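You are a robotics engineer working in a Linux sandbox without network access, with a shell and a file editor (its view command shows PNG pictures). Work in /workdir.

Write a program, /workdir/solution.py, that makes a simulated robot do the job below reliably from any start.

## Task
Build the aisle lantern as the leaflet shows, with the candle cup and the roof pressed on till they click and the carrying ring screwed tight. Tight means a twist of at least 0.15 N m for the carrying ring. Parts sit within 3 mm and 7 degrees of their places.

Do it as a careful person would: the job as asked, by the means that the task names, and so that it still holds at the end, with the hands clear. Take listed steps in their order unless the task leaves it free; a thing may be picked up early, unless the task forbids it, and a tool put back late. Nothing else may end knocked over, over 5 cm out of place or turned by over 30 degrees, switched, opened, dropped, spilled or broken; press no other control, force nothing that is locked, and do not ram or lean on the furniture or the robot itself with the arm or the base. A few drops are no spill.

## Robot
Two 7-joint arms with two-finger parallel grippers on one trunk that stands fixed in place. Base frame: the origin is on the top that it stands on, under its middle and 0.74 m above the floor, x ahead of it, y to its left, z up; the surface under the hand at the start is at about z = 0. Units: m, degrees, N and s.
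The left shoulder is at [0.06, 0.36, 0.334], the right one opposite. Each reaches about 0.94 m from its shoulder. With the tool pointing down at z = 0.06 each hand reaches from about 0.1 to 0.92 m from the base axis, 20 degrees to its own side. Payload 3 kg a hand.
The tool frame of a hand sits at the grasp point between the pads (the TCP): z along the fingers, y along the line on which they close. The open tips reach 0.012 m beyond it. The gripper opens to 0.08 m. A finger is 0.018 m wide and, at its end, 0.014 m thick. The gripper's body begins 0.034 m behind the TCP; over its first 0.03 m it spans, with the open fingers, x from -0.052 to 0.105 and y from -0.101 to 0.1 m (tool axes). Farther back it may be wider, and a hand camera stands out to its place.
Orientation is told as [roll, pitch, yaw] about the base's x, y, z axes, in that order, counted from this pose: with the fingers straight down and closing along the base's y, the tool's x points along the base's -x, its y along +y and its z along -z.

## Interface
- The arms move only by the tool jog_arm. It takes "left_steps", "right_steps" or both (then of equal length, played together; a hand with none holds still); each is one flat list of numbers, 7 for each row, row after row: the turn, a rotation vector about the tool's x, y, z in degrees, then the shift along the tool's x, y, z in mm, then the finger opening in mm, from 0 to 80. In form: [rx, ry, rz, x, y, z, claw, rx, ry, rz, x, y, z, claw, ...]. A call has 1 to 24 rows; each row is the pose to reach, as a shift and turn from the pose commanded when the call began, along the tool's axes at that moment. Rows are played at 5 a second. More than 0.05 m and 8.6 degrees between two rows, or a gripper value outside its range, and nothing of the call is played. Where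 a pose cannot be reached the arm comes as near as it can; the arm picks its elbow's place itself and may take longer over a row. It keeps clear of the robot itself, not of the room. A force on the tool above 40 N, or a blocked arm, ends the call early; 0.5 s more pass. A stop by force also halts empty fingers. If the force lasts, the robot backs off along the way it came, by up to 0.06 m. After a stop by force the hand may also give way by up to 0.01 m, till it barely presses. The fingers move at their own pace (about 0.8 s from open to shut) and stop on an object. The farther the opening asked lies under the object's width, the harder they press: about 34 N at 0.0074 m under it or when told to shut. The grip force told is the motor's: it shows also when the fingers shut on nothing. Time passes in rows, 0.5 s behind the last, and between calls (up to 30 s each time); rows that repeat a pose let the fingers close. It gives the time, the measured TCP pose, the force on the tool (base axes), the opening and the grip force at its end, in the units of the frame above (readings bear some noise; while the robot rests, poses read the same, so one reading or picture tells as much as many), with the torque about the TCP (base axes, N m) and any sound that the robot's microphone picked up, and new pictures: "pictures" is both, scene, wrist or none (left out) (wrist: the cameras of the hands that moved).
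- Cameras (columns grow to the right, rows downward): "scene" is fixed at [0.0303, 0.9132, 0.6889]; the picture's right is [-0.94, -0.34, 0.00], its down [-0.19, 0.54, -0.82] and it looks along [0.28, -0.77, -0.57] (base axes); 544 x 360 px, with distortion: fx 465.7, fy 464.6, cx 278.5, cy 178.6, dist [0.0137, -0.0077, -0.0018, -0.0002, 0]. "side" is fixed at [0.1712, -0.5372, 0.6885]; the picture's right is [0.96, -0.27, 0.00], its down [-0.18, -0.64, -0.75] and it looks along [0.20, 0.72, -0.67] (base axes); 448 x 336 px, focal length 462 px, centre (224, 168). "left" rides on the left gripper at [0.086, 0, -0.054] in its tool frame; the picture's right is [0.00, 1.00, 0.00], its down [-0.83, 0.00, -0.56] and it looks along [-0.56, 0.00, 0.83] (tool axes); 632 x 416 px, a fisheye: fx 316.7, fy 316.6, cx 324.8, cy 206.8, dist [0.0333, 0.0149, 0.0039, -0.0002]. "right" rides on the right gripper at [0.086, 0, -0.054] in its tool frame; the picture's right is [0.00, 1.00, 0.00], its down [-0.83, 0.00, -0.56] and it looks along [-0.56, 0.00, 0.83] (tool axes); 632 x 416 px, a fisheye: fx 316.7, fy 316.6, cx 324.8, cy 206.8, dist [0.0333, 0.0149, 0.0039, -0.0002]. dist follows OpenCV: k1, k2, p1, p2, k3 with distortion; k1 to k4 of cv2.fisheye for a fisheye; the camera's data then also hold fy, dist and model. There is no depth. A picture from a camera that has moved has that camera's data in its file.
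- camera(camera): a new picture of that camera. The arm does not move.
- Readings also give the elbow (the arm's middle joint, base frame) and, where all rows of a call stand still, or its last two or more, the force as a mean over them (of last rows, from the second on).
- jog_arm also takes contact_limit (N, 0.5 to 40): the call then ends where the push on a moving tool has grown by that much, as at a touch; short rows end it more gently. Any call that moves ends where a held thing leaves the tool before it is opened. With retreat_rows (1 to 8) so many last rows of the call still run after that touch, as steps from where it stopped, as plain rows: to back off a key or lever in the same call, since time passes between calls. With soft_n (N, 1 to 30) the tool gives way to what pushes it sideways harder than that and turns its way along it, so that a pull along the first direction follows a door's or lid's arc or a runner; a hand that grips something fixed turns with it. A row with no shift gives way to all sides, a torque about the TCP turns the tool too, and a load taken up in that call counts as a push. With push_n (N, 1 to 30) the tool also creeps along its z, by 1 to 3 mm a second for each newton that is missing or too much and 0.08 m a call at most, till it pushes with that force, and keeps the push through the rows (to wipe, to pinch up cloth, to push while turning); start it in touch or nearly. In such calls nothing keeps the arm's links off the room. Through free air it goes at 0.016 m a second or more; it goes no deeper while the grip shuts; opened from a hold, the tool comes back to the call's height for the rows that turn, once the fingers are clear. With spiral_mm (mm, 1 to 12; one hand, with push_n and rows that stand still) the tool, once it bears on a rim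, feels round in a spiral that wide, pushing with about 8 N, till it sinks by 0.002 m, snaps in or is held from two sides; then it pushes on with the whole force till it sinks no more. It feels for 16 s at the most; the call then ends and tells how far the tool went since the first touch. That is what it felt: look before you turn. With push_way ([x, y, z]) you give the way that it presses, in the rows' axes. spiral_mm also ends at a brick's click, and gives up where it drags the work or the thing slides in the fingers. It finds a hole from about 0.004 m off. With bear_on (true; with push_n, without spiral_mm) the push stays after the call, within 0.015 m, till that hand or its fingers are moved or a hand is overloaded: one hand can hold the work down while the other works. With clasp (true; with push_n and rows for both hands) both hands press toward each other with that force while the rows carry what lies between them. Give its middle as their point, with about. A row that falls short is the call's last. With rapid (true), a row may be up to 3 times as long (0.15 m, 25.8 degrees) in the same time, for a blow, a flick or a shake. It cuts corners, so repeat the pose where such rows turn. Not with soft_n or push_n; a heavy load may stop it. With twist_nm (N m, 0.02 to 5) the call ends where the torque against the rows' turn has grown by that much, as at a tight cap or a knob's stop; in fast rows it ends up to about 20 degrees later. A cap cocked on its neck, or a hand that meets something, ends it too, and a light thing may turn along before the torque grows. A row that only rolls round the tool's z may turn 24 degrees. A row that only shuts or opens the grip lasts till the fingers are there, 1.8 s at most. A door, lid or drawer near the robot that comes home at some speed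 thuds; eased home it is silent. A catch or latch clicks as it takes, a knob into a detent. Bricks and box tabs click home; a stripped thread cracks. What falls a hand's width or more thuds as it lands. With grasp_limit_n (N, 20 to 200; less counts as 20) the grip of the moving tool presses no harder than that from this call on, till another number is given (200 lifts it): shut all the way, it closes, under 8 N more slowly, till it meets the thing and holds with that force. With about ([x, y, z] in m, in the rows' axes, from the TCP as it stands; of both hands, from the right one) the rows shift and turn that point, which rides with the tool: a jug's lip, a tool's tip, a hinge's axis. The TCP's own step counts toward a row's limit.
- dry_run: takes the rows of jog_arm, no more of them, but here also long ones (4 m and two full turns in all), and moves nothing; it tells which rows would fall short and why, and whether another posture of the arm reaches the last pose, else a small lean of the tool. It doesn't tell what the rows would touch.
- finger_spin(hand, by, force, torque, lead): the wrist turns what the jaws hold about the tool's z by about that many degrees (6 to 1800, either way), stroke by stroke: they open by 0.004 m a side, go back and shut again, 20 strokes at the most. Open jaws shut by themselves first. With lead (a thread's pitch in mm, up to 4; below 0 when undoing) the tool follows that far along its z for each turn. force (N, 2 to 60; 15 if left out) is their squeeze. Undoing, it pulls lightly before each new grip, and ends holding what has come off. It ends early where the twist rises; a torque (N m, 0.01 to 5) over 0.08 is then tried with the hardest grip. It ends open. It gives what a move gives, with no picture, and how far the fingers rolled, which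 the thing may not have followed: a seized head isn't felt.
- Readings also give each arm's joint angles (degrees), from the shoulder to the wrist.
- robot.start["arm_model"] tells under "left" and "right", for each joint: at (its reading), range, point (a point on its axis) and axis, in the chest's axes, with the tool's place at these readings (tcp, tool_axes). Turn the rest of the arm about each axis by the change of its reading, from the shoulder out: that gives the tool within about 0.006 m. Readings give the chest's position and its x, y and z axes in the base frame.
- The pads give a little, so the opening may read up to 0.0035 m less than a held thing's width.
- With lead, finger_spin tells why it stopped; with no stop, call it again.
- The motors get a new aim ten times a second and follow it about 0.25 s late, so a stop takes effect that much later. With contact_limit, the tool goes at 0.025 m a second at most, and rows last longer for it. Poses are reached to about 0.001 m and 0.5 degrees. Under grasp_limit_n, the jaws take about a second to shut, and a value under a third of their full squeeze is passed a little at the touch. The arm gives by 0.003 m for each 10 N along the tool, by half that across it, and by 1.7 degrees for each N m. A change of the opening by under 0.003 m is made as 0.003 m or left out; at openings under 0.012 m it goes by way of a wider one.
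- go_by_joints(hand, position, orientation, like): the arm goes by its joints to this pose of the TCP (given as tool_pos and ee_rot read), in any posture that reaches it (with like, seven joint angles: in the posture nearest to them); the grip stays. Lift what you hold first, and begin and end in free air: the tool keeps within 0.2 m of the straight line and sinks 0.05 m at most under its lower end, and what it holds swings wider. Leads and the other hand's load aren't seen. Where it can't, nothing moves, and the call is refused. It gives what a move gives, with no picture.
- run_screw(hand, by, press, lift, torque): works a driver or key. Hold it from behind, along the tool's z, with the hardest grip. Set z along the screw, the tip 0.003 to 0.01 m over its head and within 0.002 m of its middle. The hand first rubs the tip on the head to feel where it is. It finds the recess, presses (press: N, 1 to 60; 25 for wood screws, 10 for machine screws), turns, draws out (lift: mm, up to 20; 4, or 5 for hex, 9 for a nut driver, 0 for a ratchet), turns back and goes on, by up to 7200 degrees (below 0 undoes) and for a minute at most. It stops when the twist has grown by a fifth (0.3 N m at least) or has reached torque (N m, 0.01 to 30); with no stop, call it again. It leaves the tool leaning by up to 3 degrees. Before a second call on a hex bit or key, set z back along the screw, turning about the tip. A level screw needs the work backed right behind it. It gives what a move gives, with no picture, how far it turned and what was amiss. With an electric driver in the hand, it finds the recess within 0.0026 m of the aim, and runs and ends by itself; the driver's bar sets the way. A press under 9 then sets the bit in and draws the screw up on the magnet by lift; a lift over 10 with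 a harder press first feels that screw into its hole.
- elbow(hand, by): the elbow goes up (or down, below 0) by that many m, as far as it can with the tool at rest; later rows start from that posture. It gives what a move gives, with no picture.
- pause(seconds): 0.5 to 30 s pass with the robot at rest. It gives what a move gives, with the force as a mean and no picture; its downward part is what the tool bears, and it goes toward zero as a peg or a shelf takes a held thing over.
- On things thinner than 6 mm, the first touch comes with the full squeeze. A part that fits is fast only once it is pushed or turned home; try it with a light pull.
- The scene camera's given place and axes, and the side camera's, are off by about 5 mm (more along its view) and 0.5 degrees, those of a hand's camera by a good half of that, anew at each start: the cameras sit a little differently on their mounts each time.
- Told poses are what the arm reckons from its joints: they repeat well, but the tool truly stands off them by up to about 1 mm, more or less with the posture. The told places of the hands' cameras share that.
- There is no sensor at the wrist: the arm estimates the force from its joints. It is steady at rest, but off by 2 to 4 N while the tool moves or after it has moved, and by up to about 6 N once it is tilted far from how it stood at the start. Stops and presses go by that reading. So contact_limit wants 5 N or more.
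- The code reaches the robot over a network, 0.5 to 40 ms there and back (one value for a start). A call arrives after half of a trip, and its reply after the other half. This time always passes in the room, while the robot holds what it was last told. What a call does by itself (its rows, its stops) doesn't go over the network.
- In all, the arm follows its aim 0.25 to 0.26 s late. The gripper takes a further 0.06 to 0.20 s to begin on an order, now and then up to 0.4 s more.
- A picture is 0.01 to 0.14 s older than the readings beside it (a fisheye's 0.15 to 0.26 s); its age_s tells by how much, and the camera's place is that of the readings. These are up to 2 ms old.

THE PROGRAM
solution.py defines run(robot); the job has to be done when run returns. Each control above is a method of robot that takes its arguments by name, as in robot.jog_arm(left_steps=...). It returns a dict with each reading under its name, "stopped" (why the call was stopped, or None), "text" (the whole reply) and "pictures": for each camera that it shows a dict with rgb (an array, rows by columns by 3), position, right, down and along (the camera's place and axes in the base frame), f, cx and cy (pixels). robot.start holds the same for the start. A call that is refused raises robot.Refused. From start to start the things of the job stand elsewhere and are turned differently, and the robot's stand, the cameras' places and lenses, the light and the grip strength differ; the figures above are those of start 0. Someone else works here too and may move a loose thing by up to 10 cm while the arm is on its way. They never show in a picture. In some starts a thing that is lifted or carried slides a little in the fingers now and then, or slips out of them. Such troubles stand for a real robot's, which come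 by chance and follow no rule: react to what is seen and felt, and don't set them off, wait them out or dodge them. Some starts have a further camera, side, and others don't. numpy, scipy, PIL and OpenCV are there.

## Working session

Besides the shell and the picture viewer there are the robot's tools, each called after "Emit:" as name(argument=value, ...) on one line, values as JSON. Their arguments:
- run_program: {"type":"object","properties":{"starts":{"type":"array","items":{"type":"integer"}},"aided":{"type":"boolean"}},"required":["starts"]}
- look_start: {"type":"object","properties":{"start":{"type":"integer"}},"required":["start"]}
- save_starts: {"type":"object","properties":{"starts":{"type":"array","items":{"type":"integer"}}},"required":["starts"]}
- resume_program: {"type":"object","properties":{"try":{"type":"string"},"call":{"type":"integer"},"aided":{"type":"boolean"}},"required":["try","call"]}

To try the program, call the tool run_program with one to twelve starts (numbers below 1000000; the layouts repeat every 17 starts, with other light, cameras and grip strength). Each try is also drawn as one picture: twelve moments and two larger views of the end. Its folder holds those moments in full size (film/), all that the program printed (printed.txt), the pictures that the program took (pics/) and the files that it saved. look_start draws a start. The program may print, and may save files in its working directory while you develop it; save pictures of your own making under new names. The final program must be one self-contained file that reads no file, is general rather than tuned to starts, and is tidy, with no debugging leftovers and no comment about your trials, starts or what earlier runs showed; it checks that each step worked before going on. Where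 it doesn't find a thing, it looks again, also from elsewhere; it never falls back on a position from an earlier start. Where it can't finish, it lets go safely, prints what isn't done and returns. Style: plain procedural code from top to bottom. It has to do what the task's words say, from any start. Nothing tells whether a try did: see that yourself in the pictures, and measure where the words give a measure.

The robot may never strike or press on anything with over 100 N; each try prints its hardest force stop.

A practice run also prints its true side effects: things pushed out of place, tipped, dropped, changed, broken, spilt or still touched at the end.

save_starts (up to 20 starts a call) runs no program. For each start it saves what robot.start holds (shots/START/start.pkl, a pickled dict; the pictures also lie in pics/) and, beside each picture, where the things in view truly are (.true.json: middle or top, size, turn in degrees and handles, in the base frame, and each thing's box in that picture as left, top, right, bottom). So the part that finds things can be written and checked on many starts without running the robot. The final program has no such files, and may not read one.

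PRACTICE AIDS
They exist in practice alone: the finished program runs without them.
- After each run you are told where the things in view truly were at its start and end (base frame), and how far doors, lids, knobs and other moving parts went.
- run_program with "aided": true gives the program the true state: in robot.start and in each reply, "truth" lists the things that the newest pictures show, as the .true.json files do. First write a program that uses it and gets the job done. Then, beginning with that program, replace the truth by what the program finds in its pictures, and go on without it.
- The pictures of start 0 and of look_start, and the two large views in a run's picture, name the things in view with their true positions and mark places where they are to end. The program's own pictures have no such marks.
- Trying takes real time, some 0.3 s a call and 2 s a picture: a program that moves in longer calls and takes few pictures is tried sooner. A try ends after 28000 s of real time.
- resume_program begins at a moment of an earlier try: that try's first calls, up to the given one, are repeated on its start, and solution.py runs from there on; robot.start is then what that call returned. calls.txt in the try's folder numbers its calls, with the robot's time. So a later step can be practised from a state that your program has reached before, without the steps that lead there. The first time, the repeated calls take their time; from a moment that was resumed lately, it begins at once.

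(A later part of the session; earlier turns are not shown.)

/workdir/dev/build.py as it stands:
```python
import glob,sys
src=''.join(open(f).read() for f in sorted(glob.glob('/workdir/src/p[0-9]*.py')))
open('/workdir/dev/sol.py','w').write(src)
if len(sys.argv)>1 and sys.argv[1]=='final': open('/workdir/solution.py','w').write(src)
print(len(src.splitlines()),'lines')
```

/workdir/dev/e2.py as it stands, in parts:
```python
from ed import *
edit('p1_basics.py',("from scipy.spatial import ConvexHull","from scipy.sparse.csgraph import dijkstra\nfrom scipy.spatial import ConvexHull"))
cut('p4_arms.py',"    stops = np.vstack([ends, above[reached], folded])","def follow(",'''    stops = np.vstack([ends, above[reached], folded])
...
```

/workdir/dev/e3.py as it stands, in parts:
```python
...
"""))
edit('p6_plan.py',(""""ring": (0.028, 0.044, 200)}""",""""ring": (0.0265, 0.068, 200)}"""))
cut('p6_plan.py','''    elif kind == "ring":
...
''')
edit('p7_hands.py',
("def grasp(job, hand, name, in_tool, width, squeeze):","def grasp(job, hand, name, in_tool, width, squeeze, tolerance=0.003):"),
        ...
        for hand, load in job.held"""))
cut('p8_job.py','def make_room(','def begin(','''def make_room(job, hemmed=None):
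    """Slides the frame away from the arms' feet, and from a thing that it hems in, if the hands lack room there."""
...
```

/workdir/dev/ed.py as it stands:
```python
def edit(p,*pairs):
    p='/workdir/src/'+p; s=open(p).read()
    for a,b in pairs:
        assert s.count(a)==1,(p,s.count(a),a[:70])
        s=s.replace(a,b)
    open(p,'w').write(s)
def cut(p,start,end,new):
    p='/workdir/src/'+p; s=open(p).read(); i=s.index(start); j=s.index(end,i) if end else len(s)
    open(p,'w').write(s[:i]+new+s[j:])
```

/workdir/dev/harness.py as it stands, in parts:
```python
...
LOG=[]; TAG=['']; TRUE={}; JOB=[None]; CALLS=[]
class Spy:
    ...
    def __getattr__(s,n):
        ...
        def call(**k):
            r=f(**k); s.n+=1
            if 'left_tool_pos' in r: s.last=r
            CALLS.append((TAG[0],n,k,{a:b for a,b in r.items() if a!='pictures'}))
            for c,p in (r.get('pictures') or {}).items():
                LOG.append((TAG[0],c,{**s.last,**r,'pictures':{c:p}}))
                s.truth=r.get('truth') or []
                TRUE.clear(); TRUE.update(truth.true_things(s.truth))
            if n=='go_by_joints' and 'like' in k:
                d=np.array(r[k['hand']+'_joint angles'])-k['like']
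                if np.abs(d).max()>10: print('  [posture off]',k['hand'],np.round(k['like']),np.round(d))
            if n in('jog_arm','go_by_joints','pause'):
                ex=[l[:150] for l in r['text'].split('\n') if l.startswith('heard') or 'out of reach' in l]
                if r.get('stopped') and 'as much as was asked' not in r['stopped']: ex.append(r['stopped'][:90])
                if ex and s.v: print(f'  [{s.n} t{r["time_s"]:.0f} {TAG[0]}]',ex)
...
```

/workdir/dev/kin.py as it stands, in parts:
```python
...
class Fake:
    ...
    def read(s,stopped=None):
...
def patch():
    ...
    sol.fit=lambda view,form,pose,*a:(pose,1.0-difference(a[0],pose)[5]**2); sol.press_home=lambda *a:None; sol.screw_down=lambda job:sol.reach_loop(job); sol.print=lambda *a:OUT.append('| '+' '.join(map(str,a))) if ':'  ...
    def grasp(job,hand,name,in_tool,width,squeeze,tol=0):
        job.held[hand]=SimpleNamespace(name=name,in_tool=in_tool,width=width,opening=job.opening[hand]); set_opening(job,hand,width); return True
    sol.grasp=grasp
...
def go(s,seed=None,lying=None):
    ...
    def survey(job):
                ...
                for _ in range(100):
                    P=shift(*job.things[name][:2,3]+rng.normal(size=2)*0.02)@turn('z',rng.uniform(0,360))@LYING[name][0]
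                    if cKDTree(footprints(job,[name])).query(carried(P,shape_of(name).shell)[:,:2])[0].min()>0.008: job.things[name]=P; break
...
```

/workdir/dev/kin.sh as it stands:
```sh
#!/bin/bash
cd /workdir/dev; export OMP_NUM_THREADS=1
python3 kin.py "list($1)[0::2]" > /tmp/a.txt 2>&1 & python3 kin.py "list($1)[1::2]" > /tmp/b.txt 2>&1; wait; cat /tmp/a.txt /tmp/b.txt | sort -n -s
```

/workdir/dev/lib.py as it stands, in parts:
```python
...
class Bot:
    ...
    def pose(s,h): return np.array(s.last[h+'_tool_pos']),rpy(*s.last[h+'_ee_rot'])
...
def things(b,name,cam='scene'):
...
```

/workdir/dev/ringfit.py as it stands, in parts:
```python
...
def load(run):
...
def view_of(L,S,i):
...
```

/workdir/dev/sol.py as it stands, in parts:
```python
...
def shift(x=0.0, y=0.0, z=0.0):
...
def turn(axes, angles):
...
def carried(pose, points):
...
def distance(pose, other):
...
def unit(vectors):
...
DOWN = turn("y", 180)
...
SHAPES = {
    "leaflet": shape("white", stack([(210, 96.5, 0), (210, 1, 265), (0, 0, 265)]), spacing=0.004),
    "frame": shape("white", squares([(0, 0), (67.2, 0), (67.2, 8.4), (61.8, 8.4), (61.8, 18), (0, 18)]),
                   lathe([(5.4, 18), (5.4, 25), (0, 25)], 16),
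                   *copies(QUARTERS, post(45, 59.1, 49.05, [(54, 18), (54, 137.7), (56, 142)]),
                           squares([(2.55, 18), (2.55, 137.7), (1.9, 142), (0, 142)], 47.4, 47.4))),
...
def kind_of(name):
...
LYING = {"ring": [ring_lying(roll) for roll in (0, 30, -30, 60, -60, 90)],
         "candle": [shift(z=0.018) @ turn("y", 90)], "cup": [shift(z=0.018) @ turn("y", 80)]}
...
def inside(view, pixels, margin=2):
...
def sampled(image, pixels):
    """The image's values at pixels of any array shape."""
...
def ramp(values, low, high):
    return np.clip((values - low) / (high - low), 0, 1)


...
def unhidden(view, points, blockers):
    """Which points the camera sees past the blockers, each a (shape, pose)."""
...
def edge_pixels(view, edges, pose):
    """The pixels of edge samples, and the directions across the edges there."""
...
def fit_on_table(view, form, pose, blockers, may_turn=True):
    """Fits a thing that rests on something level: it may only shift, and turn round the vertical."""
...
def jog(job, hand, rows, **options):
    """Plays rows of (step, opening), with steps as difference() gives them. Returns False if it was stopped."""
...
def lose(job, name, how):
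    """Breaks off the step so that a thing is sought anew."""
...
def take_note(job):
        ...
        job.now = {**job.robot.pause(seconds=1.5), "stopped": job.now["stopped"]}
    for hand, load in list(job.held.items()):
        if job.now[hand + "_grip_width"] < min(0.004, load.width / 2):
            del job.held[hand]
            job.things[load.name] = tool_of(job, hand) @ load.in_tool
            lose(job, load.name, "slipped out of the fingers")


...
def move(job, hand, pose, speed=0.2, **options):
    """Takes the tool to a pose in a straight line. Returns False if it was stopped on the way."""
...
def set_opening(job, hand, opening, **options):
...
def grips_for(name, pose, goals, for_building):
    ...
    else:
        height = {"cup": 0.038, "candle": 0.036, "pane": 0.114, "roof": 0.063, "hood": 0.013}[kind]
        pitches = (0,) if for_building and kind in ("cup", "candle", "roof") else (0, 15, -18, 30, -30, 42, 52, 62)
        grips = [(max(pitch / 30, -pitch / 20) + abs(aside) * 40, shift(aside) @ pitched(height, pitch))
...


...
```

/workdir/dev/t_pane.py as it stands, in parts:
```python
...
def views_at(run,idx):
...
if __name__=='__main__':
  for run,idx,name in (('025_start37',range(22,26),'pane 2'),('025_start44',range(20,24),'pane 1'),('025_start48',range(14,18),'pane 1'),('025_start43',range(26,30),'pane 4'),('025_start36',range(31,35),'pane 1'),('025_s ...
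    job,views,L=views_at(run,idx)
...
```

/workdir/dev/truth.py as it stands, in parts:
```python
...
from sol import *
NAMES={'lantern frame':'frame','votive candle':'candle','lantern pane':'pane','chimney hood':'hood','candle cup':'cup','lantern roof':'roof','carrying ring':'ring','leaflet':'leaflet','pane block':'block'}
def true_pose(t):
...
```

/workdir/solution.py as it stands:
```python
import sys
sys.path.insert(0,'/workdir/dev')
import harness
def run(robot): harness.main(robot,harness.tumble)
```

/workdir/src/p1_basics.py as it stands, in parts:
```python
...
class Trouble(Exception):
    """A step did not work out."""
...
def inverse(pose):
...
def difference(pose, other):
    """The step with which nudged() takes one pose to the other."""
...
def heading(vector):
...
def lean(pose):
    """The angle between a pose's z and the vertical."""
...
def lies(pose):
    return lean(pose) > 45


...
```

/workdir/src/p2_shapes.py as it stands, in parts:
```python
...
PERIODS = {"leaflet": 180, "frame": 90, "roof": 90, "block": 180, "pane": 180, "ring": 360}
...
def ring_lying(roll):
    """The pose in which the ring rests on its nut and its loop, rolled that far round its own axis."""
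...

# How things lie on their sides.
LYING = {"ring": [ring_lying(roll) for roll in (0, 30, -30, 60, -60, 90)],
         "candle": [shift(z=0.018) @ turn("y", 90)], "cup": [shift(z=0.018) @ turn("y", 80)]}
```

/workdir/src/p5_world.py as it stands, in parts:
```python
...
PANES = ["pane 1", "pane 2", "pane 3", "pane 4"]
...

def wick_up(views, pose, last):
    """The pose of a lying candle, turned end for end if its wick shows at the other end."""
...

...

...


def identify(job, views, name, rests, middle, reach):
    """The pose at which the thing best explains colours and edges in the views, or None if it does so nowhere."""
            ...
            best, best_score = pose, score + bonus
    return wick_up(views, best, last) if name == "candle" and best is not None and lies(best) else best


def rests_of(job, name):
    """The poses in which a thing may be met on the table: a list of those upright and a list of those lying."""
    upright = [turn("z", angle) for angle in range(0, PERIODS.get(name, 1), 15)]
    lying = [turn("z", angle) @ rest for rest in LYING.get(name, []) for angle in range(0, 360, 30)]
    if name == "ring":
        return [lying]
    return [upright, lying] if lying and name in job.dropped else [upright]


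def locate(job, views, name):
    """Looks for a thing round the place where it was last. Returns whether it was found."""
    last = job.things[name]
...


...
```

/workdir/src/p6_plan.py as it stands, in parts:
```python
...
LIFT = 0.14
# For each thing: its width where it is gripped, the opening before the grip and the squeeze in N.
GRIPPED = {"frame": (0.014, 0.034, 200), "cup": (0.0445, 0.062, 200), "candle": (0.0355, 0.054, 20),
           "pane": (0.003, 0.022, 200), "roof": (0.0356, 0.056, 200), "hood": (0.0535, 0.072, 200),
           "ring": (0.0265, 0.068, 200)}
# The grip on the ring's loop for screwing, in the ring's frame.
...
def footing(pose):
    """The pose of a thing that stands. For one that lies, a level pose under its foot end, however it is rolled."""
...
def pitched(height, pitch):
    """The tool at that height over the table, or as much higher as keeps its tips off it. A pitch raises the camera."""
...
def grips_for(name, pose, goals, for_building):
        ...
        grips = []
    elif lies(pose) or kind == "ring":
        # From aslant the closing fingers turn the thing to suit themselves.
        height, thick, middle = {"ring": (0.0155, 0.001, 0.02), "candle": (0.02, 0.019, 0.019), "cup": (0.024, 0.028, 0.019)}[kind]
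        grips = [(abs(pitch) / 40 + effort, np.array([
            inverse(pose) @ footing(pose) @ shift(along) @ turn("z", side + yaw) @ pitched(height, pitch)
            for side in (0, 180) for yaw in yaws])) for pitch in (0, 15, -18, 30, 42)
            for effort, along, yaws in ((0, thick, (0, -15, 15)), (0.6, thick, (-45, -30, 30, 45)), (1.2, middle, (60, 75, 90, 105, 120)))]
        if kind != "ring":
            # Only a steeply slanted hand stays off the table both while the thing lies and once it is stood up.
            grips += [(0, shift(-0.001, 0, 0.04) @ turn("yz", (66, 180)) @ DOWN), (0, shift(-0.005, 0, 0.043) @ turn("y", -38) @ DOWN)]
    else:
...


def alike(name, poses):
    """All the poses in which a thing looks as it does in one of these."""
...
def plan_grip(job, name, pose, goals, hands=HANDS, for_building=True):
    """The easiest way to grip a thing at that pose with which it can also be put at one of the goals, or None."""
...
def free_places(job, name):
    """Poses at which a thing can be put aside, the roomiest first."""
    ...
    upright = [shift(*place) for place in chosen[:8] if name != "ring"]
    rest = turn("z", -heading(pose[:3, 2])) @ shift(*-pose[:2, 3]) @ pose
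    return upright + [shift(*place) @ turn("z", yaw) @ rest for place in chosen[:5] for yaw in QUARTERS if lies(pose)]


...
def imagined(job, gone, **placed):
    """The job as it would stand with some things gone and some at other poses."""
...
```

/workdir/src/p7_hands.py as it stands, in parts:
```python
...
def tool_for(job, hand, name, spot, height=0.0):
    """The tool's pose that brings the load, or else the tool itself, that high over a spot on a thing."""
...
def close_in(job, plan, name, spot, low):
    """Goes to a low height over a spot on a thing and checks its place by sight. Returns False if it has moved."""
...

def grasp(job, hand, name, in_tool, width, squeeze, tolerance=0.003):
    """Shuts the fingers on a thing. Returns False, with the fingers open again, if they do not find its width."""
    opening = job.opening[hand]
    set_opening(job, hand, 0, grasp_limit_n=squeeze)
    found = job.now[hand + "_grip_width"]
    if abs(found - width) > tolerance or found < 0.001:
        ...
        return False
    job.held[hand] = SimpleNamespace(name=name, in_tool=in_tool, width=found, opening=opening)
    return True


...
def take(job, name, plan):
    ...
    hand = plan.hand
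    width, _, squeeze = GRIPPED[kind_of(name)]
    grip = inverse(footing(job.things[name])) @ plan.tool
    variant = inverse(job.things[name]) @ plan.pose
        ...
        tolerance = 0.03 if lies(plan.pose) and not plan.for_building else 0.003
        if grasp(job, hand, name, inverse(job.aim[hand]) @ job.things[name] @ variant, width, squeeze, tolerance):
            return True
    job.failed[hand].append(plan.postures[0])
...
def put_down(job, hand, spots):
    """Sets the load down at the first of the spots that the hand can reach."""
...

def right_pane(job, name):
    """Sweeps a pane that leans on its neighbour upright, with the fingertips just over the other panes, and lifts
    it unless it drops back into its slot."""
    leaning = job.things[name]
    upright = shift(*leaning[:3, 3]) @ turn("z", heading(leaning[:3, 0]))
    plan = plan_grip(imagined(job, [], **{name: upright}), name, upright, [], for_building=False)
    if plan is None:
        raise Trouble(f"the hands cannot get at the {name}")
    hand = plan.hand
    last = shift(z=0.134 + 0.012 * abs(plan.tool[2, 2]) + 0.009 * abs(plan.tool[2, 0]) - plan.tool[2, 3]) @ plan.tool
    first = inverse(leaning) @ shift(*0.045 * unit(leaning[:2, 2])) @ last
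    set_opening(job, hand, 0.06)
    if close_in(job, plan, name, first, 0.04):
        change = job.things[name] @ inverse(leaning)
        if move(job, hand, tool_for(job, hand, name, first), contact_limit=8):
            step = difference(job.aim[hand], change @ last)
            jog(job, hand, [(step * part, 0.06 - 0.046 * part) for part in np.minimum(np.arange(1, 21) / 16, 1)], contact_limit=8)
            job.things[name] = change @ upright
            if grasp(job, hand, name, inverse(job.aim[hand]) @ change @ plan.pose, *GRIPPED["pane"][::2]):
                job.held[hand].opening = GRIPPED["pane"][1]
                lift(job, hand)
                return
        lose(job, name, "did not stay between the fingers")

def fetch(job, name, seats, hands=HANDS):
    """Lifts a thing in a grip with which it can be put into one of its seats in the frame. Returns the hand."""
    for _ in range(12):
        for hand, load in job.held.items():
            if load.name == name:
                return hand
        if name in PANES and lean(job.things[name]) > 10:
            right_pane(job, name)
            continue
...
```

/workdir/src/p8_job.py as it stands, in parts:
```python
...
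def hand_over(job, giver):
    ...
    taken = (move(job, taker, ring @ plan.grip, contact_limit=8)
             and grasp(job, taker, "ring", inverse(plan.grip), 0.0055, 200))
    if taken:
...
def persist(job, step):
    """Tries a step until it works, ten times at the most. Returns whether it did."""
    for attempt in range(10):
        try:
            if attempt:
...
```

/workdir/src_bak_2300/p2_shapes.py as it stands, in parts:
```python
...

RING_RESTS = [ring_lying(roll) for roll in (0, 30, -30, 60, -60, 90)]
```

View /workdir/view/s.png

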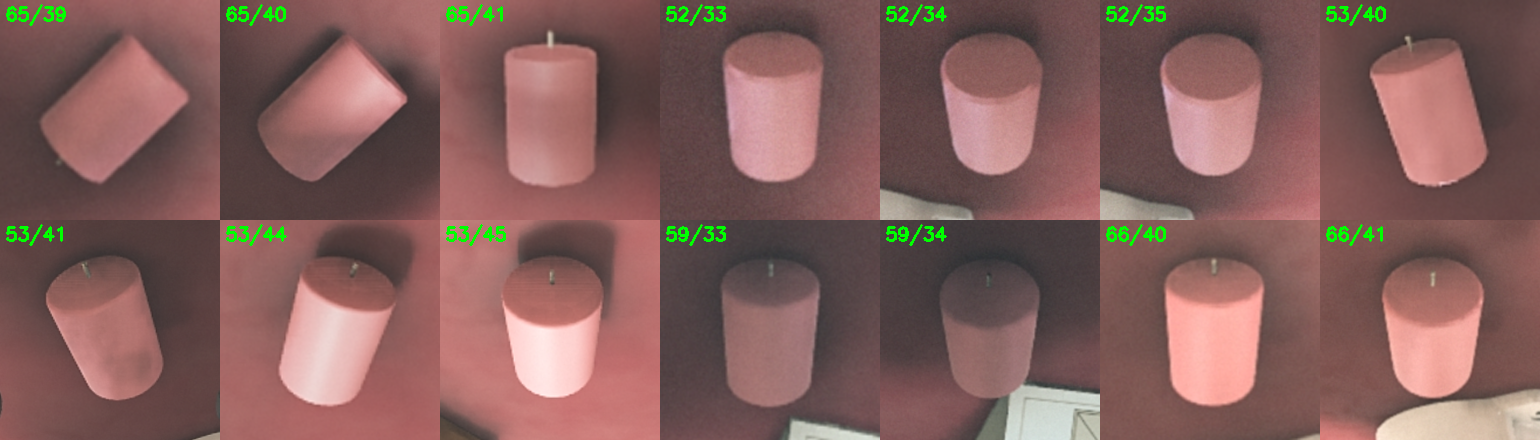

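```bash
cd /workdir/dev; python3 - <<'EOF'
from ed import *
cut('p5_world.py','def wick_up(','def identify(','''def wick_shows(view, candle):
    """Up to 1 if the wick shows on a lying candle, down to -1 if it plainly does not, 0 if the view cannot tell."""
    wick = np.array([(0, 0, z) for z in np.arange(0.051, 0.0551, 0.001)])
    pixels, across = edge_pixels(view, np.hstack([wick, unit(wick)]), candle)
    seen = inside(view, pixels, 10) & unhidden(view, carried(candle, wick), view.blockers + [(SHAPES["candle"], candle)])
    scale = view.focal[0] / distance(candle, view.camera)
    steps = np.arange(-0.006, 0.0061, 0.0005) * scale
    redness = sampled(view.lab, pixels[:, None] + steps[:, None] * across[:, None]).mean(axis=0) @ (-0.3, 1, 0)
    ridge = np.max(np.minimum(redness[:-12], redness[12:]) - redness[6:-6])
    return np.clip(ridge * 1000 / min(scale, 2500) - 1, -1, 1) * seen.mean() ** 2 * min(scale / 2000, 1)


def wick_up(views, candle, last):
    """The pose of a lying candle, turned end for end if its wick is at the other end."""
    return max(candle, candle @ shift(z=0.0492) @ turn("x", 180),
               key=lambda pose: sum(wick_shows(view, pose) for view in views) + 0.2 * pose[:3, 2] @ last[:3, 2])


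''')
EOF
python3 build.py; cat > t_wick.py <<'EOF'
from t_pane import *
import inspect
src=inspect.getsource(sol.wick_shows).replace('return np.clip','return round(float(ridge),1),round(float(seen.mean()),1),round(float(np.clip').replace('2000, 1)\n','2000, 1)),2)\n'); exec(src)
for run in ('025_start45','025_start48','026_start65','026_start52','026_start53','026_start59','026_start66','026_start63','026_start60'):
    L,S,C=load(run); out=[]
    for i in range(len(L)):
        t=[t for t in L[i][2]['truth'] if t['name']=='votive candle']
        if not t or t[0]['tilt']!=90 or i not in S or len(out)>6: continue
        job,v=view_of(L,S,i); c=np.array(t[0]['centre'])
        if np.linalg.norm(c-v.camera[:3,3])>0.45: continue
        P=shift(*c[:2])@turn('z',t[0]['yaw']+90)@shift(-0.0246)@LYING['candle'][0]
        P,m=fit_on_table(v,SHAPES['candle'],P,v.blockers)
        out.append(f'#{i} d{distance(P,v.camera):.2f} {wick_shows(v,P)} {wick_shows(v,P @ shift(z=0.0492) @ turn("x", 180))}'.replace(', ',','))
    print(run,' | '.join(out))
EOF
export OMP_NUM_THREADS=1; python3 t_wick.py
```

```text
1943 lines
025_start45 #36 d0.34 (5.8,1.0,0.46) (0.3,0.6,-0.11) | #37 d0.35 (0.3,0.4,-0.05) (0.1,1.0,-0.39) | #38 d0.35 (0.1,0.0,-0.0) (0.2,1.0,-0.32) | #39 d0.35 (1.4,0.4,0.04) (0.4,1.0,-0.27) | #40 d0.28 (-0.2,0.0,-0.0) (0.4,0.0,-0.0) | #41 d0.21 (0.0,0.0,-0.0) (0.0,0.0,-0.0) | #42 d0.42 (-0.4,0.0,-0.0) (-0.2,1.0,-0.35)
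025_start48 #32 d0.35 (0.4,1.0,-0.26) (12.4,0.8,0.29) | #33 d0.34 (1.2,0.6,0.05) (14.0,1.0,0.47) | #34 d0.36 (0.2,1.0,-0.35) (0.7,0.0,-0.0) | #35 d0.37 (0.2,1.0,-0.34) (0.5,0.0,-0.0)
026_start65 #35 d0.38 (1.4,0.0,0.0) (7.9,1.0,0.4) | #36 d0.37 (1.8,0.6,0.15) (9.6,1.0,0.42) | #37 d0.37 (-0.2,1.0,-0.43) (6.4,0.6,0.16) | #38 d0.37 (-0.1,0.4,-0.07) (9.4,1.0,0.42) | #39 d0.24 (0.1,1.0,-0.6) (0.8,0.2,-0.01) | #40 d0.15 (0.2,1.0,-0.89) (-0.3,0.0,-0.0) | #41 d0.21 (0.0,0.0,-0.0) (14.9,1.0,0.69)
026_start52 #29 d0.40 (1.4,0.0,0.0) (0.1,1.0,-0.32) | #30 d0.38 (1.4,0.0,0.0) (0.2,1.0,-0.28) | #31 d0.36 (0.9,0.0,-0.0) (-0.1,0.0,-0.0) | #32 d0.39 (3.4,0.4,0.07) (-0.0,1.0,-0.4) | #33 d0.18 (0.8,0.0,-0.0) (0.8,1.0,-0.35) | #34 d0.13 (1.3,0.0,-0.0) (0.6,1.0,-0.64) | #35 d0.13 (1.0,0.0,-0.0) (0.4,1.0,-0.74)
026_start53 #36 d0.40 (1.1,0.0,0.0) (3.6,1.0,0.37) | #37 d0.39 (0.8,0.2,-0.0) (1.3,1.0,0.24) | #38 d0.37 (-0.0,0.0,-0.0) (1.6,1.0,0.37) | #39 d0.39 (1.1,0.0,0.0) (5.9,1.0,0.4) | #40 d0.21 (0.1,0.0,-0.0) (7.5,1.0,0.7) | #41 d0.12 (0.3,0.0,-0.0) (10.9,1.0,1.0) | #43 d0.21 (-0.2,0.0,-0.0) (-0.3,1.0,-0.7)
026_start59 #29 d0.38 (0.8,0.2,-0.0) (0.1,1.0,-0.34) | #30 d0.38 (2.6,0.2,0.02) (0.0,1.0,-0.39) | #31 d0.38 (4.1,1.0,0.42) (1.3,0.4,0.03) | #32 d0.38 (4.7,1.0,0.41) (0.2,0.6,-0.11) | #33 d0.21 (8.7,1.0,0.74) (0.0,0.0,-0.0) | #34 d0.17 (8.7,1.0,0.92) (0.1,0.0,-0.0) | #35 d0.21 (0.1,1.0,-0.69) (0.3,0.0,-0.0)
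026_start66 #33 d0.46 (4.4,1.0,0.35) (1.0,0.0,0.0) | #34 d0.42 (3.8,1.0,0.37) (-0.6,0.0,-0.0) | #35 d0.38 (0.2,0.0,-0.0) (0.3,0.0,-0.0) | #36 d0.42 (2.6,1.0,0.38) (0.8,0.0,0.0) | #37 d0.39 (0.4,1.0,-0.21) (1.6,0.0,0.0) | #38 d0.32 (0.2,1.0,-0.41) (0.2,0.0,-0.0) | #40 d0.21 (8.9,1.0,0.75) (-0.5,0.0,-0.0)
026_start63 #16 d0.39 (1.2,0.0,0.0) (0.3,1.0,-0.21) | #17 d0.38 (0.9,0.2,0.0) (5.0,1.0,0.41) | #18 d0.37 (0.9,0.0,0.0) (3.0,1.0,0.43) | #19 d0.38 (0.9,0.2,0.0) (4.5,1.0,0.41) | #20 d0.20 (0.1,1.0,-0.71) (0.2,0.0,-0.0) | #21 d0.15 (-0.1,1.0,-1.0) (0.1,0.0,-0.0) | #22 d0.20 (0.2,1.0,-0.69) (-0.3,0.0,-0.0)
026_start60 #16 d0.42 (2.2,1.0,0.37) (1.7,0.0,0.0) | #17 d0.40 (6.2,1.0,0.4) (1.8,0.0,0.0) | #18 d0.37 (5.1,1.0,0.42) (0.0,0.0,-0.0) | #19 d0.40 (4.0,1.0,0.39) (0.3,0.4,-0.04) | #20 d0.23 (10.5,1.0,0.7) (0.3,0.0,-0.0) | #21 d0.15 (10.1,1.0,1.0) (-0.1,0.0,-0.0) | #22 d0.23 (-0.0,1.0,-0.7) (0.0,0.0,-0.0)
```

```bash
cd /workdir/dev; python3 - <<'EOF'
from ed import *
edit('p1_basics.py',('return lean(pose) > 45','return lean(pose) > 20'))
edit('p2_shapes.py',('''# How things lie on their sides.
LYING = {"ring": [ring_lying(roll) for roll in (0, 30, -30, 60, -60, 90)],
         "candle": [shift(z=0.018) @ turn("y", 90)], "cup": [shift(z=0.018) @ turn("y", 80)]}''',
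'''RING_RESTS = [ring_lying(roll) for roll in (0, 30, -30, 60, -60, 90)]
# How far a thing that has tipped over may lean: lying on its side, or propped on something.
TIPPED = {"candle": (90, 60, 35), "cup": (80,)}'''))
cut('p5_world.py','def rests_of(','def locate(','''def rests_of(job, name):
    """The poses in which a thing may be met on the table, in lists of those that lean alike."""
    headings = [turn("z", angle) for angle in range(0, 360, 30)]
    if name == "ring":
        return [[turned @ rest for rest in RING_RESTS for turned in headings]]
    tipped = [[turned @ shift(z=0.018 * np.sin(np.radians(tilt))) @ turn("y", tilt) for turned in headings]
              for tilt in TIPPED.get(name, ()) if name in job.dropped]
    return [[turn("z", angle) for angle in range(0, PERIODS.get(name, 1), 15)]] + tipped


''')
edit('p5_world.py',('''if name == "candle" and best is not None and lies(best) else best''','''if name == "candle" and best is not None and lean(best) > 80 else best'''))
cut('p6_plan.py','''    elif lies(pose) or kind == "ring":''','''        if kind != "ring":''','''    elif lies(pose) or kind == "ring":
        # From aslant the closing fingers turn the thing to suit themselves. Steep pitches need some height.
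        thick, middle = (carried(pose, np.array([0, 0, z])) for z in
                         {"ring": (0.0065, 0.026), "candle": (0.025, 0.025), "cup": (0.036, 0.024)}[kind])
        pitches = {0: 0.0155, 15: 0, -18: 0, 30: 0, 42: 0, 52: 0.024, -30: 0.027, 60: 0.0325}
        grips = [(abs(pitch) / 40 + effort, np.array([
            inverse(pose) @ shift(*place[:2]) @ turn("z", heading(pose[:3, 2]) + side + yaw) @ pitched(max(place[2], least), pitch)
            for side in (0, 180) for yaw in yaws])) for pitch, least in pitches.items() if least < thick[2] + 0.011
            for effort, place, yaws in ((0, thick, (0, -15, 15)), (0.6, thick, (-45, -30, 30, 45)), (1.2, middle, (60, 75, 90, 105, 120)))]
''')
edit('p6_plan.py',('''    rest = turn("z", -heading(pose[:3, 2])) @ shift(*-pose[:2, 3]) @ pose
''','''    rest = turn("z", -heading(pose[:3, 2])) @ shift(*-pose[:2, 3]) @ pose
'''))
cut('p7_hands.py','def right_pane(','def fetch(','''def right_pane(job, name):
    """Sweeps a pane that leans on its neighbour upright, with the fingertips just over the other panes, so that it
    drops back into its slot."""
    leaning = job.things[name]
    upright = shift(*leaning[:3, 3]) @ turn("z", heading(leaning[:3, 0]))
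    plan = plan_grip(imagined(job, [], **{name: upright}), name, upright, [], for_building=False)
    if plan is None:
        raise Trouble(f"the hands cannot get at the {name}")
    hand = plan.hand
    tips = plan.tool[2, 3] - 0.012 * abs(plan.tool[2, 2]) - 0.009 * abs(plan.tool[2, 0])
    last = inverse(footing(leaning)) @ shift(z=0.134 - tips) @ plan.tool
    set_opening(job, hand, 0.06)
    if close_in(job, plan, name, shift(0.045) @ last, 0.04):
        if move(job, hand, tool_for(job, hand, name, shift(0.045) @ last), contact_limit=8):
            step = difference(job.aim[hand], tool_for(job, hand, name, last))
            parts = np.minimum(np.arange(1, 21) / 16, 1)
            jog(job, hand, [(step * part, 0.06 - 0.046 * part) for part in parts], contact_limit=8)
            set_opening(job, hand, 0.004)
        lose(job, name, "has been pushed upright")


''')
edit('p7_hands.py',('''        if name in PANES and lean(job.things[name]) > 10:
''','''        if name in PANES and lies(job.things[name]):
'''))
edit('p8_job.py',('''    """Tries a step until it works, ten times at the most. Returns whether it did."""
    for attempt in range(10):
''','''    """Tries a step until it works, ten times and a quarter of an hour at the most. Returns whether it did."""
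    deadline = job.now["time_s"] + 900
    for attempt in itertools.takewhile(lambda _: job.now["time_s"] < deadline, range(10)):
'''))
s=open('kin.py').read()
s=s.replace("@LYING[name][0]","@shift(z=0.018)@turn('y',TIPPED[name][0])")
open('kin.py','w').write(s)
EOF
python3 build.py; cat > t_lying.py <<'EOF'
from t_pane import *
import time
for run in sys.argv[1:]:
    L,S,C=load(run); i=0; n=0
    while i<len(L)-3 and n<7:
        tag=L[i][0]
        if tag in('find candle','take candle') and i in S and not S[i]['held']:
            idx=[i]
            while tag=='find candle' and L[idx[-1]+1][0]==tag and len(idx)<4: idx.append(idx[-1]+1)
            job,views,_=views_at(run,idx); job.dropped={'candle'}; i=idx[-1]
            tr=[t for k in idx for t in L[k][2]['truth'] if t['name']=='votive candle'][:1]
            if tr and (tr[0]['tilt']>5 or len(idx)>1):
                n+=1
                job.things['candle']=shift(*np.array(tr[0]['centre'][:2])+0.02); ok=locate(job,views,'candle'); P=job.things['candle']; c=carried(P,np.array([0,0,0.026]))
                print(run[-2:],idx[0],len(idx),ok,'err',np.round((c-tr[0]['centre'])*1000),'lean',round(lean(P)),tr[0]['tilt'],'head',round(heading(P[:3,2])))
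        i+=1
EOF
export OMP_NUM_THREADS=1; python3 t_lying.py 026_start58 026_start52 026_start59 > /tmp/a.txt & python3 t_lying.py 026_start65 026_start53 026_start66 026_start63 > /tmp/b.txt; wait; paste /tmp/a.txt /tmp/b.txt
```

```text
1943 lines
58 31 4 True err [-0. -0.  1.] lean 35 34 head 150	65 35 4 True err [ 0. -1. -0.] lean 90 90 head -15
58 35 1 True err [-0.  0.  1.] lean 35 34 head 150	65 39 1 False err [20. 20.  8.] lean 0 90 head 0
58 36 1 True err [-0.  0.  1.] lean 35 34 head 151	65 40 1 False err [20. 20.  8.] lean 0 90 head 0
58 37 1 True err [-0.  1.  1.] lean 35 34 head 151	65 41 1 False err [20. 20.  8.] lean 0 90 head 0
58 38 1 True err [-1.  1.  1.] lean 35 34 head 152	65 42 1 False err [20. 20.  8.] lean 0 90 head 0
58 39 1 True err [-0.  1.  1.] lean 35 34 head 151	65 43 1 False err [20. 20.  8.] lean 0 90 head 0
58 40 1 True err [-0.  1.  1.] lean 35 34 head 152	65 44 1 False err [20. 20.  8.] lean 0 90 head 0
52 29 4 True err [ 0.  0. -0.] lean 90 90 head 164	53 30 4 True err [-0.  0. -0.] lean 0 0 head 40
52 33 1 True err [-0. -1.  0.] lean 90 90 head 165	53 36 4 True err [ 1. -1.  0.] lean 90 90 head -47
52 34 1 True err [ 3. -1.  0.] lean 90 90 head 165	53 40 1 True err [ 1. -1. -0.] lean 90 90 head -47
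52 35 1 True err [ 2. -1.  0.] lean 90 90 head 165	53 41 1 True err [ 2. -2.  0.] lean 90 90 head -47
52 38 1 True err [ 1. -1.  0.] lean 0 180 head 166	53 44 1 True err [ 1. -2. -0.] lean 90 90 head -15
52 39 1 True err [ 2. -1.  0.] lean 0 180 head -170	53 45 1 True err [ 2. -2. -0.] lean 90 90 head -15
59 29 4 True err [-0. -1.  0.] lean 90 90 head -165	66 33 4 True err [ 0. -1.  0.] lean 90 90 head -61
59 33 1 True err [-1. -1.  0.] lean 90 90 head -165	66 40 1 True err [-0. -2.  0.] lean 90 90 head -62
59 34 1 True err [-1. -1.  0.] lean 90 90 head -165	66 41 1 True err [-1. -1.  0.] lean 90 90 head -62
	63 16 4 True err [ 2. -1.  0.] lean 90 90 head -45
	63 20 1 True err [ 1. -1.  0.] lean 90 90 head -46
	63 21 1 True err [ 1. -0. -0.] lean 90 90 head -46
```

```bash
cd /workdir/dev; python3 - <<'EOF'
from ed import *
edit('p7_hands.py',('''        for hand, load in job.held.items():
            if load.name == name:
                return hand
''','''        for hand, load in list(job.held.items()):
            if load.name == name and load.for_building:
                return hand
            put_down(job, hand, free_places(job, load.name))
'''),
('''def grasp(job, hand, name, in_tool, width, squeeze, tolerance=0.003):
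    """Shuts the fingers on a thing. Returns False, with the fingers open again, if they do not find its width."""
    opening = job.opening[hand]
    set_opening(job, hand, 0, grasp_limit_n=squeeze)
''','''def grasp(job, hand, name, in_tool, width, tolerance=0.003, for_building=True):
    """Shuts the fingers on a thing. Returns False, with the fingers open again, if they do not find its width."""
    opening = job.opening[hand]
    set_opening(job, hand, 0, grasp_limit_n=20 if name == "candle" else 200)
'''),
('width=found, opening=opening)','width=found, opening=opening, for_building=for_building)'),
('''    width, _, squeeze = GRIPPED[kind_of(name)]
''',''),
('''        if grasp(job, hand, name, inverse(job.aim[hand]) @ job.things[name] @ variant, width, squeeze, tolerance):
''','''        in_tool = inverse(job.aim[hand]) @ job.things[name] @ variant
        if grasp(job, hand, name, in_tool, GRIPPED[kind_of(name)][0], tolerance, plan.for_building):
'''))
edit('p6_plan.py',('''# For each thing: its width where it is gripped, the opening before the grip and the squeeze in N.
GRIPPED = {"frame": (0.014, 0.034, 200), "cup": (0.0445, 0.062, 200), "candle": (0.0355, 0.054, 20),
           "pane": (0.003, 0.022, 200), "roof": (0.0356, 0.056, 200), "hood": (0.0535, 0.072, 200),
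           "ring": (0.0265, 0.068, 200)}''','''# For each thing: its width where it is gripped, and the opening before the grip.
GRIPPED = {"frame": (0.014, 0.034), "cup": (0.0445, 0.062), "candle": (0.0355, 0.054), "pane": (0.003, 0.022),
           "roof": (0.0356, 0.056), "hood": (0.0535, 0.072), "ring": (0.0265, 0.068)}'''))
s=open('/workdir/src/p8_job.py').read(); print(s.count('0.0055, 200)')); open('/workdir/src/p8_job.py','w').write(s.replace('0.0055, 200)','0.0055)'))
s=open('kin.py').read()
s=s.replace("width,squeeze,tol=0):","width,tol=0,fb=True):").replace("opening=job.opening[hand]);","opening=job.opening[hand],for_building=fb);")
open('kin.py','w').write(s)
s=open('harness.py').read()
s=s.replace("            r=f(**k); s.n+=1\n","            if s.last['time_s']>LIMIT[0]: raise RuntimeError('dev time limit')\n            r=f(**k); s.n+=1\n").replace("LOG=[];","LIMIT=[1400]; LOG=[];")
open('harness.py','w').write(s)
EOF
python3 build.py; cp stub.py ../solution.py; timeout 560 ./kin.sh "[0,3,4,5,11,(1,None,1),(13,None,1),(7,None,1)]" | cut -c1-200
```

```text
2
1943 lines
```

```bash
cat /tmp/a.txt /tmp/b.txt | cut -c1-220; pgrep -af kin.py; cat /workdir/solution.py
```

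```text
0  fr:r-0.1/-0 cu:r0.5/-0 ca:r1.9/-0 pa:r0.9/-0 pa:r0.9/-0 pa:r0.9/-0 pa:l1.9/15 ro:l1.3/30 > ro:r0.1/-0 ho:r0.2/-0 ri:l2.4/-18 > ri:r0.1/-0 (32s)
4  fr:l-0.1/-0 cu:r3.2/42 > cu:r0.6/-0 ca:r1.9/-0 pa:r0.9/-0 pa:r0.9/-0 pa:r0.9/-0 pa:r0.2/-0 ro:r0.0/-0 ho:l0.3/-0 ri:r4.7/-18 > ri:l0.1/-0 (61s)
11  fr:r-0.2/-0 cu:r0.6/-0 ca:r0.6/-0 pa:r0.9/-0 pa:r0.9/-0 pa:r0.9/-0 pa:r0.2/-0 ro:r0.1/-0 ho:r0.3/-0 ri:l3.0/-30 > ri:l0.1/-0 (28s)
13  fr:r-0.1/-0 cu:l1.5/42 > cu:r0.6/-0 ca:r0.2/-0 > ca:l1.5/-24 > ca:r0.7/-0 (252s)
3  cu:r1.6/-18 > cu:l0.6/-0 ca:l0.8/-0 pa:l0.9/-0 pa:l0.9/-0 pa:l0.9/-0 pa:l0.2/-0 ro:l0.6/-0 ho:l0.3/-0 ri:r2.3/30 > ri:r0.0/-0 (32s)
5  cu:l4.2/62 > cu:r0.6/-0 fr:r-0.2/-0 ca:r1.9/30 > ca:r0.7/-0 pa:r0.9/-0 pa:r0.9/-0 pa:r0.9/-0 pa:r0.3/-0 ro:l1.0/-0 ho:r0.3/-0 ri:l0.5/-0 (40s)
1  cu:r0.1/-0 > cu:r1.0/-14 > cu:r0.6/-0 ca:r0.7/-0 > ca:r1.6/-24 > ca:r0.7/-0 (348s)
import sys
sys.path.insert(0,'/workdir/dev')
import harness
def run(robot): harness.main(robot)
```

```bash
cd /workdir/dev; python3 - <<'EOF'
from ed import *
edit('p6_plan.py',('''    elif lies(pose) or kind == "ring":
''','''    elif lies(pose) and goals and not lies(goals[0]):
        # Only a steeply slanted hand stays off the table both while the thing lies and once it is stood up.
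        grips = [(0, shift(-0.001, 0, 0.04) @ turn("yz", (66, 180)) @ DOWN), (0, shift(-0.005, 0, 0.043) @ turn("y", -38) @ DOWN)]
    elif lies(pose) or kind == "ring":
'''))
cut('p6_plan.py','''        if kind != "ring":
            # Only''','''    else:
        height = {"cup"''','')
EOF
python3 build.py; sed -n '/^def grips_for/,/^def alike/p' sol.py; (timeout 280 ./kin.sh "[(1,None,1),(13,None,1),(7,None,1),(9,None,1)]" >/dev/null; cat /tmp/a.txt /tmp/b.txt | cut -c1-200)
```

```text
1943 lines
def grips_for(name, pose, goals, for_building):
    """Pairs of effort and tool pose in the thing's own frame, the plainest first."""
    kind = kind_of(name)
    if kind == "frame":
        # Pushed by a post at its back, the frame digs its front edge into the table.
        ahead = unit(carried(inverse(pose), goals[0][:3, 3]))
        grips = [(0.8 - ahead @ post[:3, 3] / 0.07, shift(z=0.124) @ post @ turn("z", yaw) @ DOWN)
                 for post in (turn("z", corner) @ shift(0.052, 0.052) for corner in QUARTERS) for yaw in QUARTERS
                 if ahead @ post[:3, 3] > -0.01]
    elif kind == "ring" and for_building:
        # The other hand needs the side of the loop free, so the camera is turned or raised from there.
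        grips = [(pitch / 30, inverse(pose) @ footing(pose) @ turn("z", yaw) @ pitched(0.0155, pitch))
                 for yaw, pitch in ((0, 0), (180, 30), (180, 45))]
    elif lies(pose) and for_building:
        grips = []
    elif lies(pose) and goals and not lies(goals[0]):
        # Only a steeply slanted hand stays off the table both while the thing lies and once it is stood up.
        grips = [(0, shift(-0.001, 0, 0.04) @ turn("yz", (66, 180)) @ DOWN), (0, shift(-0.005, 0, 0.043) @ turn("y", -38) @ DOWN)]
    elif lies(pose) or kind == "ring":
        # From aslant the closing fingers turn the thing to suit themselves. Steep pitches need some height.
        thick, middle = (carried(pose, np.array([0, 0, z])) for z in
                         {"ring": (0.0065, 0.026), "candle": (0.025, 0.025), "cup": (0.036, 0.024)}[kind])
        pitches = {0: 0.0155, 15: 0, -18: 0, 30: 0, 42: 0, 52: 0.024, -30: 0.027, 60: 0.0325}
        grips = [(abs(pitch) / 40 + effort, np.array([
            inverse(pose) @ shift(*place[:2]) @ turn("z", heading(pose[:3, 2]) + side + yaw) @ pitched(max(place[2], least), pitch)
            for side in (0, 180) for yaw in yaws])) for pitch, least in pitches.items() if least < thick[2] + 0.011
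            for effort, place, yaws in ((0, thick, (0, -15, 15)), (0.6, thick, (-45, -30, 30, 45)), (1.2, middle, (60, 75, 90, 105, 120)))]
    else:
        height = {"cup": 0.038, "candle": 0.036, "pane": 0.114, "roof": 0.063, "hood": 0.013}[kind]
        pitches = (0,) if for_building and kind in ("cup", "candle", "roof") else (0, 15, -18, 30, -30, 42, 52, 62)
        grips = [(max(pitch / 30, -pitch / 20) + abs(aside) * 40, shift(aside) @ pitched(height, pitch))
                 for pitch in pitches for aside in ((0, 0.02, -0.02) if kind == "pane" else (0,))]
    return sorted(grips, key=lambda grip: grip[0])


def alike(name, poses):
1  cu:r0.1/-0 > cu:r1.0/-14 > cu:r0.6/-0 ca:r0.7/-0 > ca:r1.6/-24 > ca:r0.7/-0 (35s)
7  cu:r0.3/-0 > cu:r1.0/42 > cu:r0.5/-0 ca:l2.8/-24 > ca:l0.7/-0 (27s)
13  fr:r-0.1/-0 cu:l1.5/42 > cu:r0.6/-0 ca:r0.2/-0 > ca:l1.5/-24 > ca:r0.7/-0 (25s)
9  cu:r2.4/-14 > cu:r0.6/-0 ca:r0.3/-0 > ca:l1.5/-24 > ca:r0.8/-0 (27s)
```

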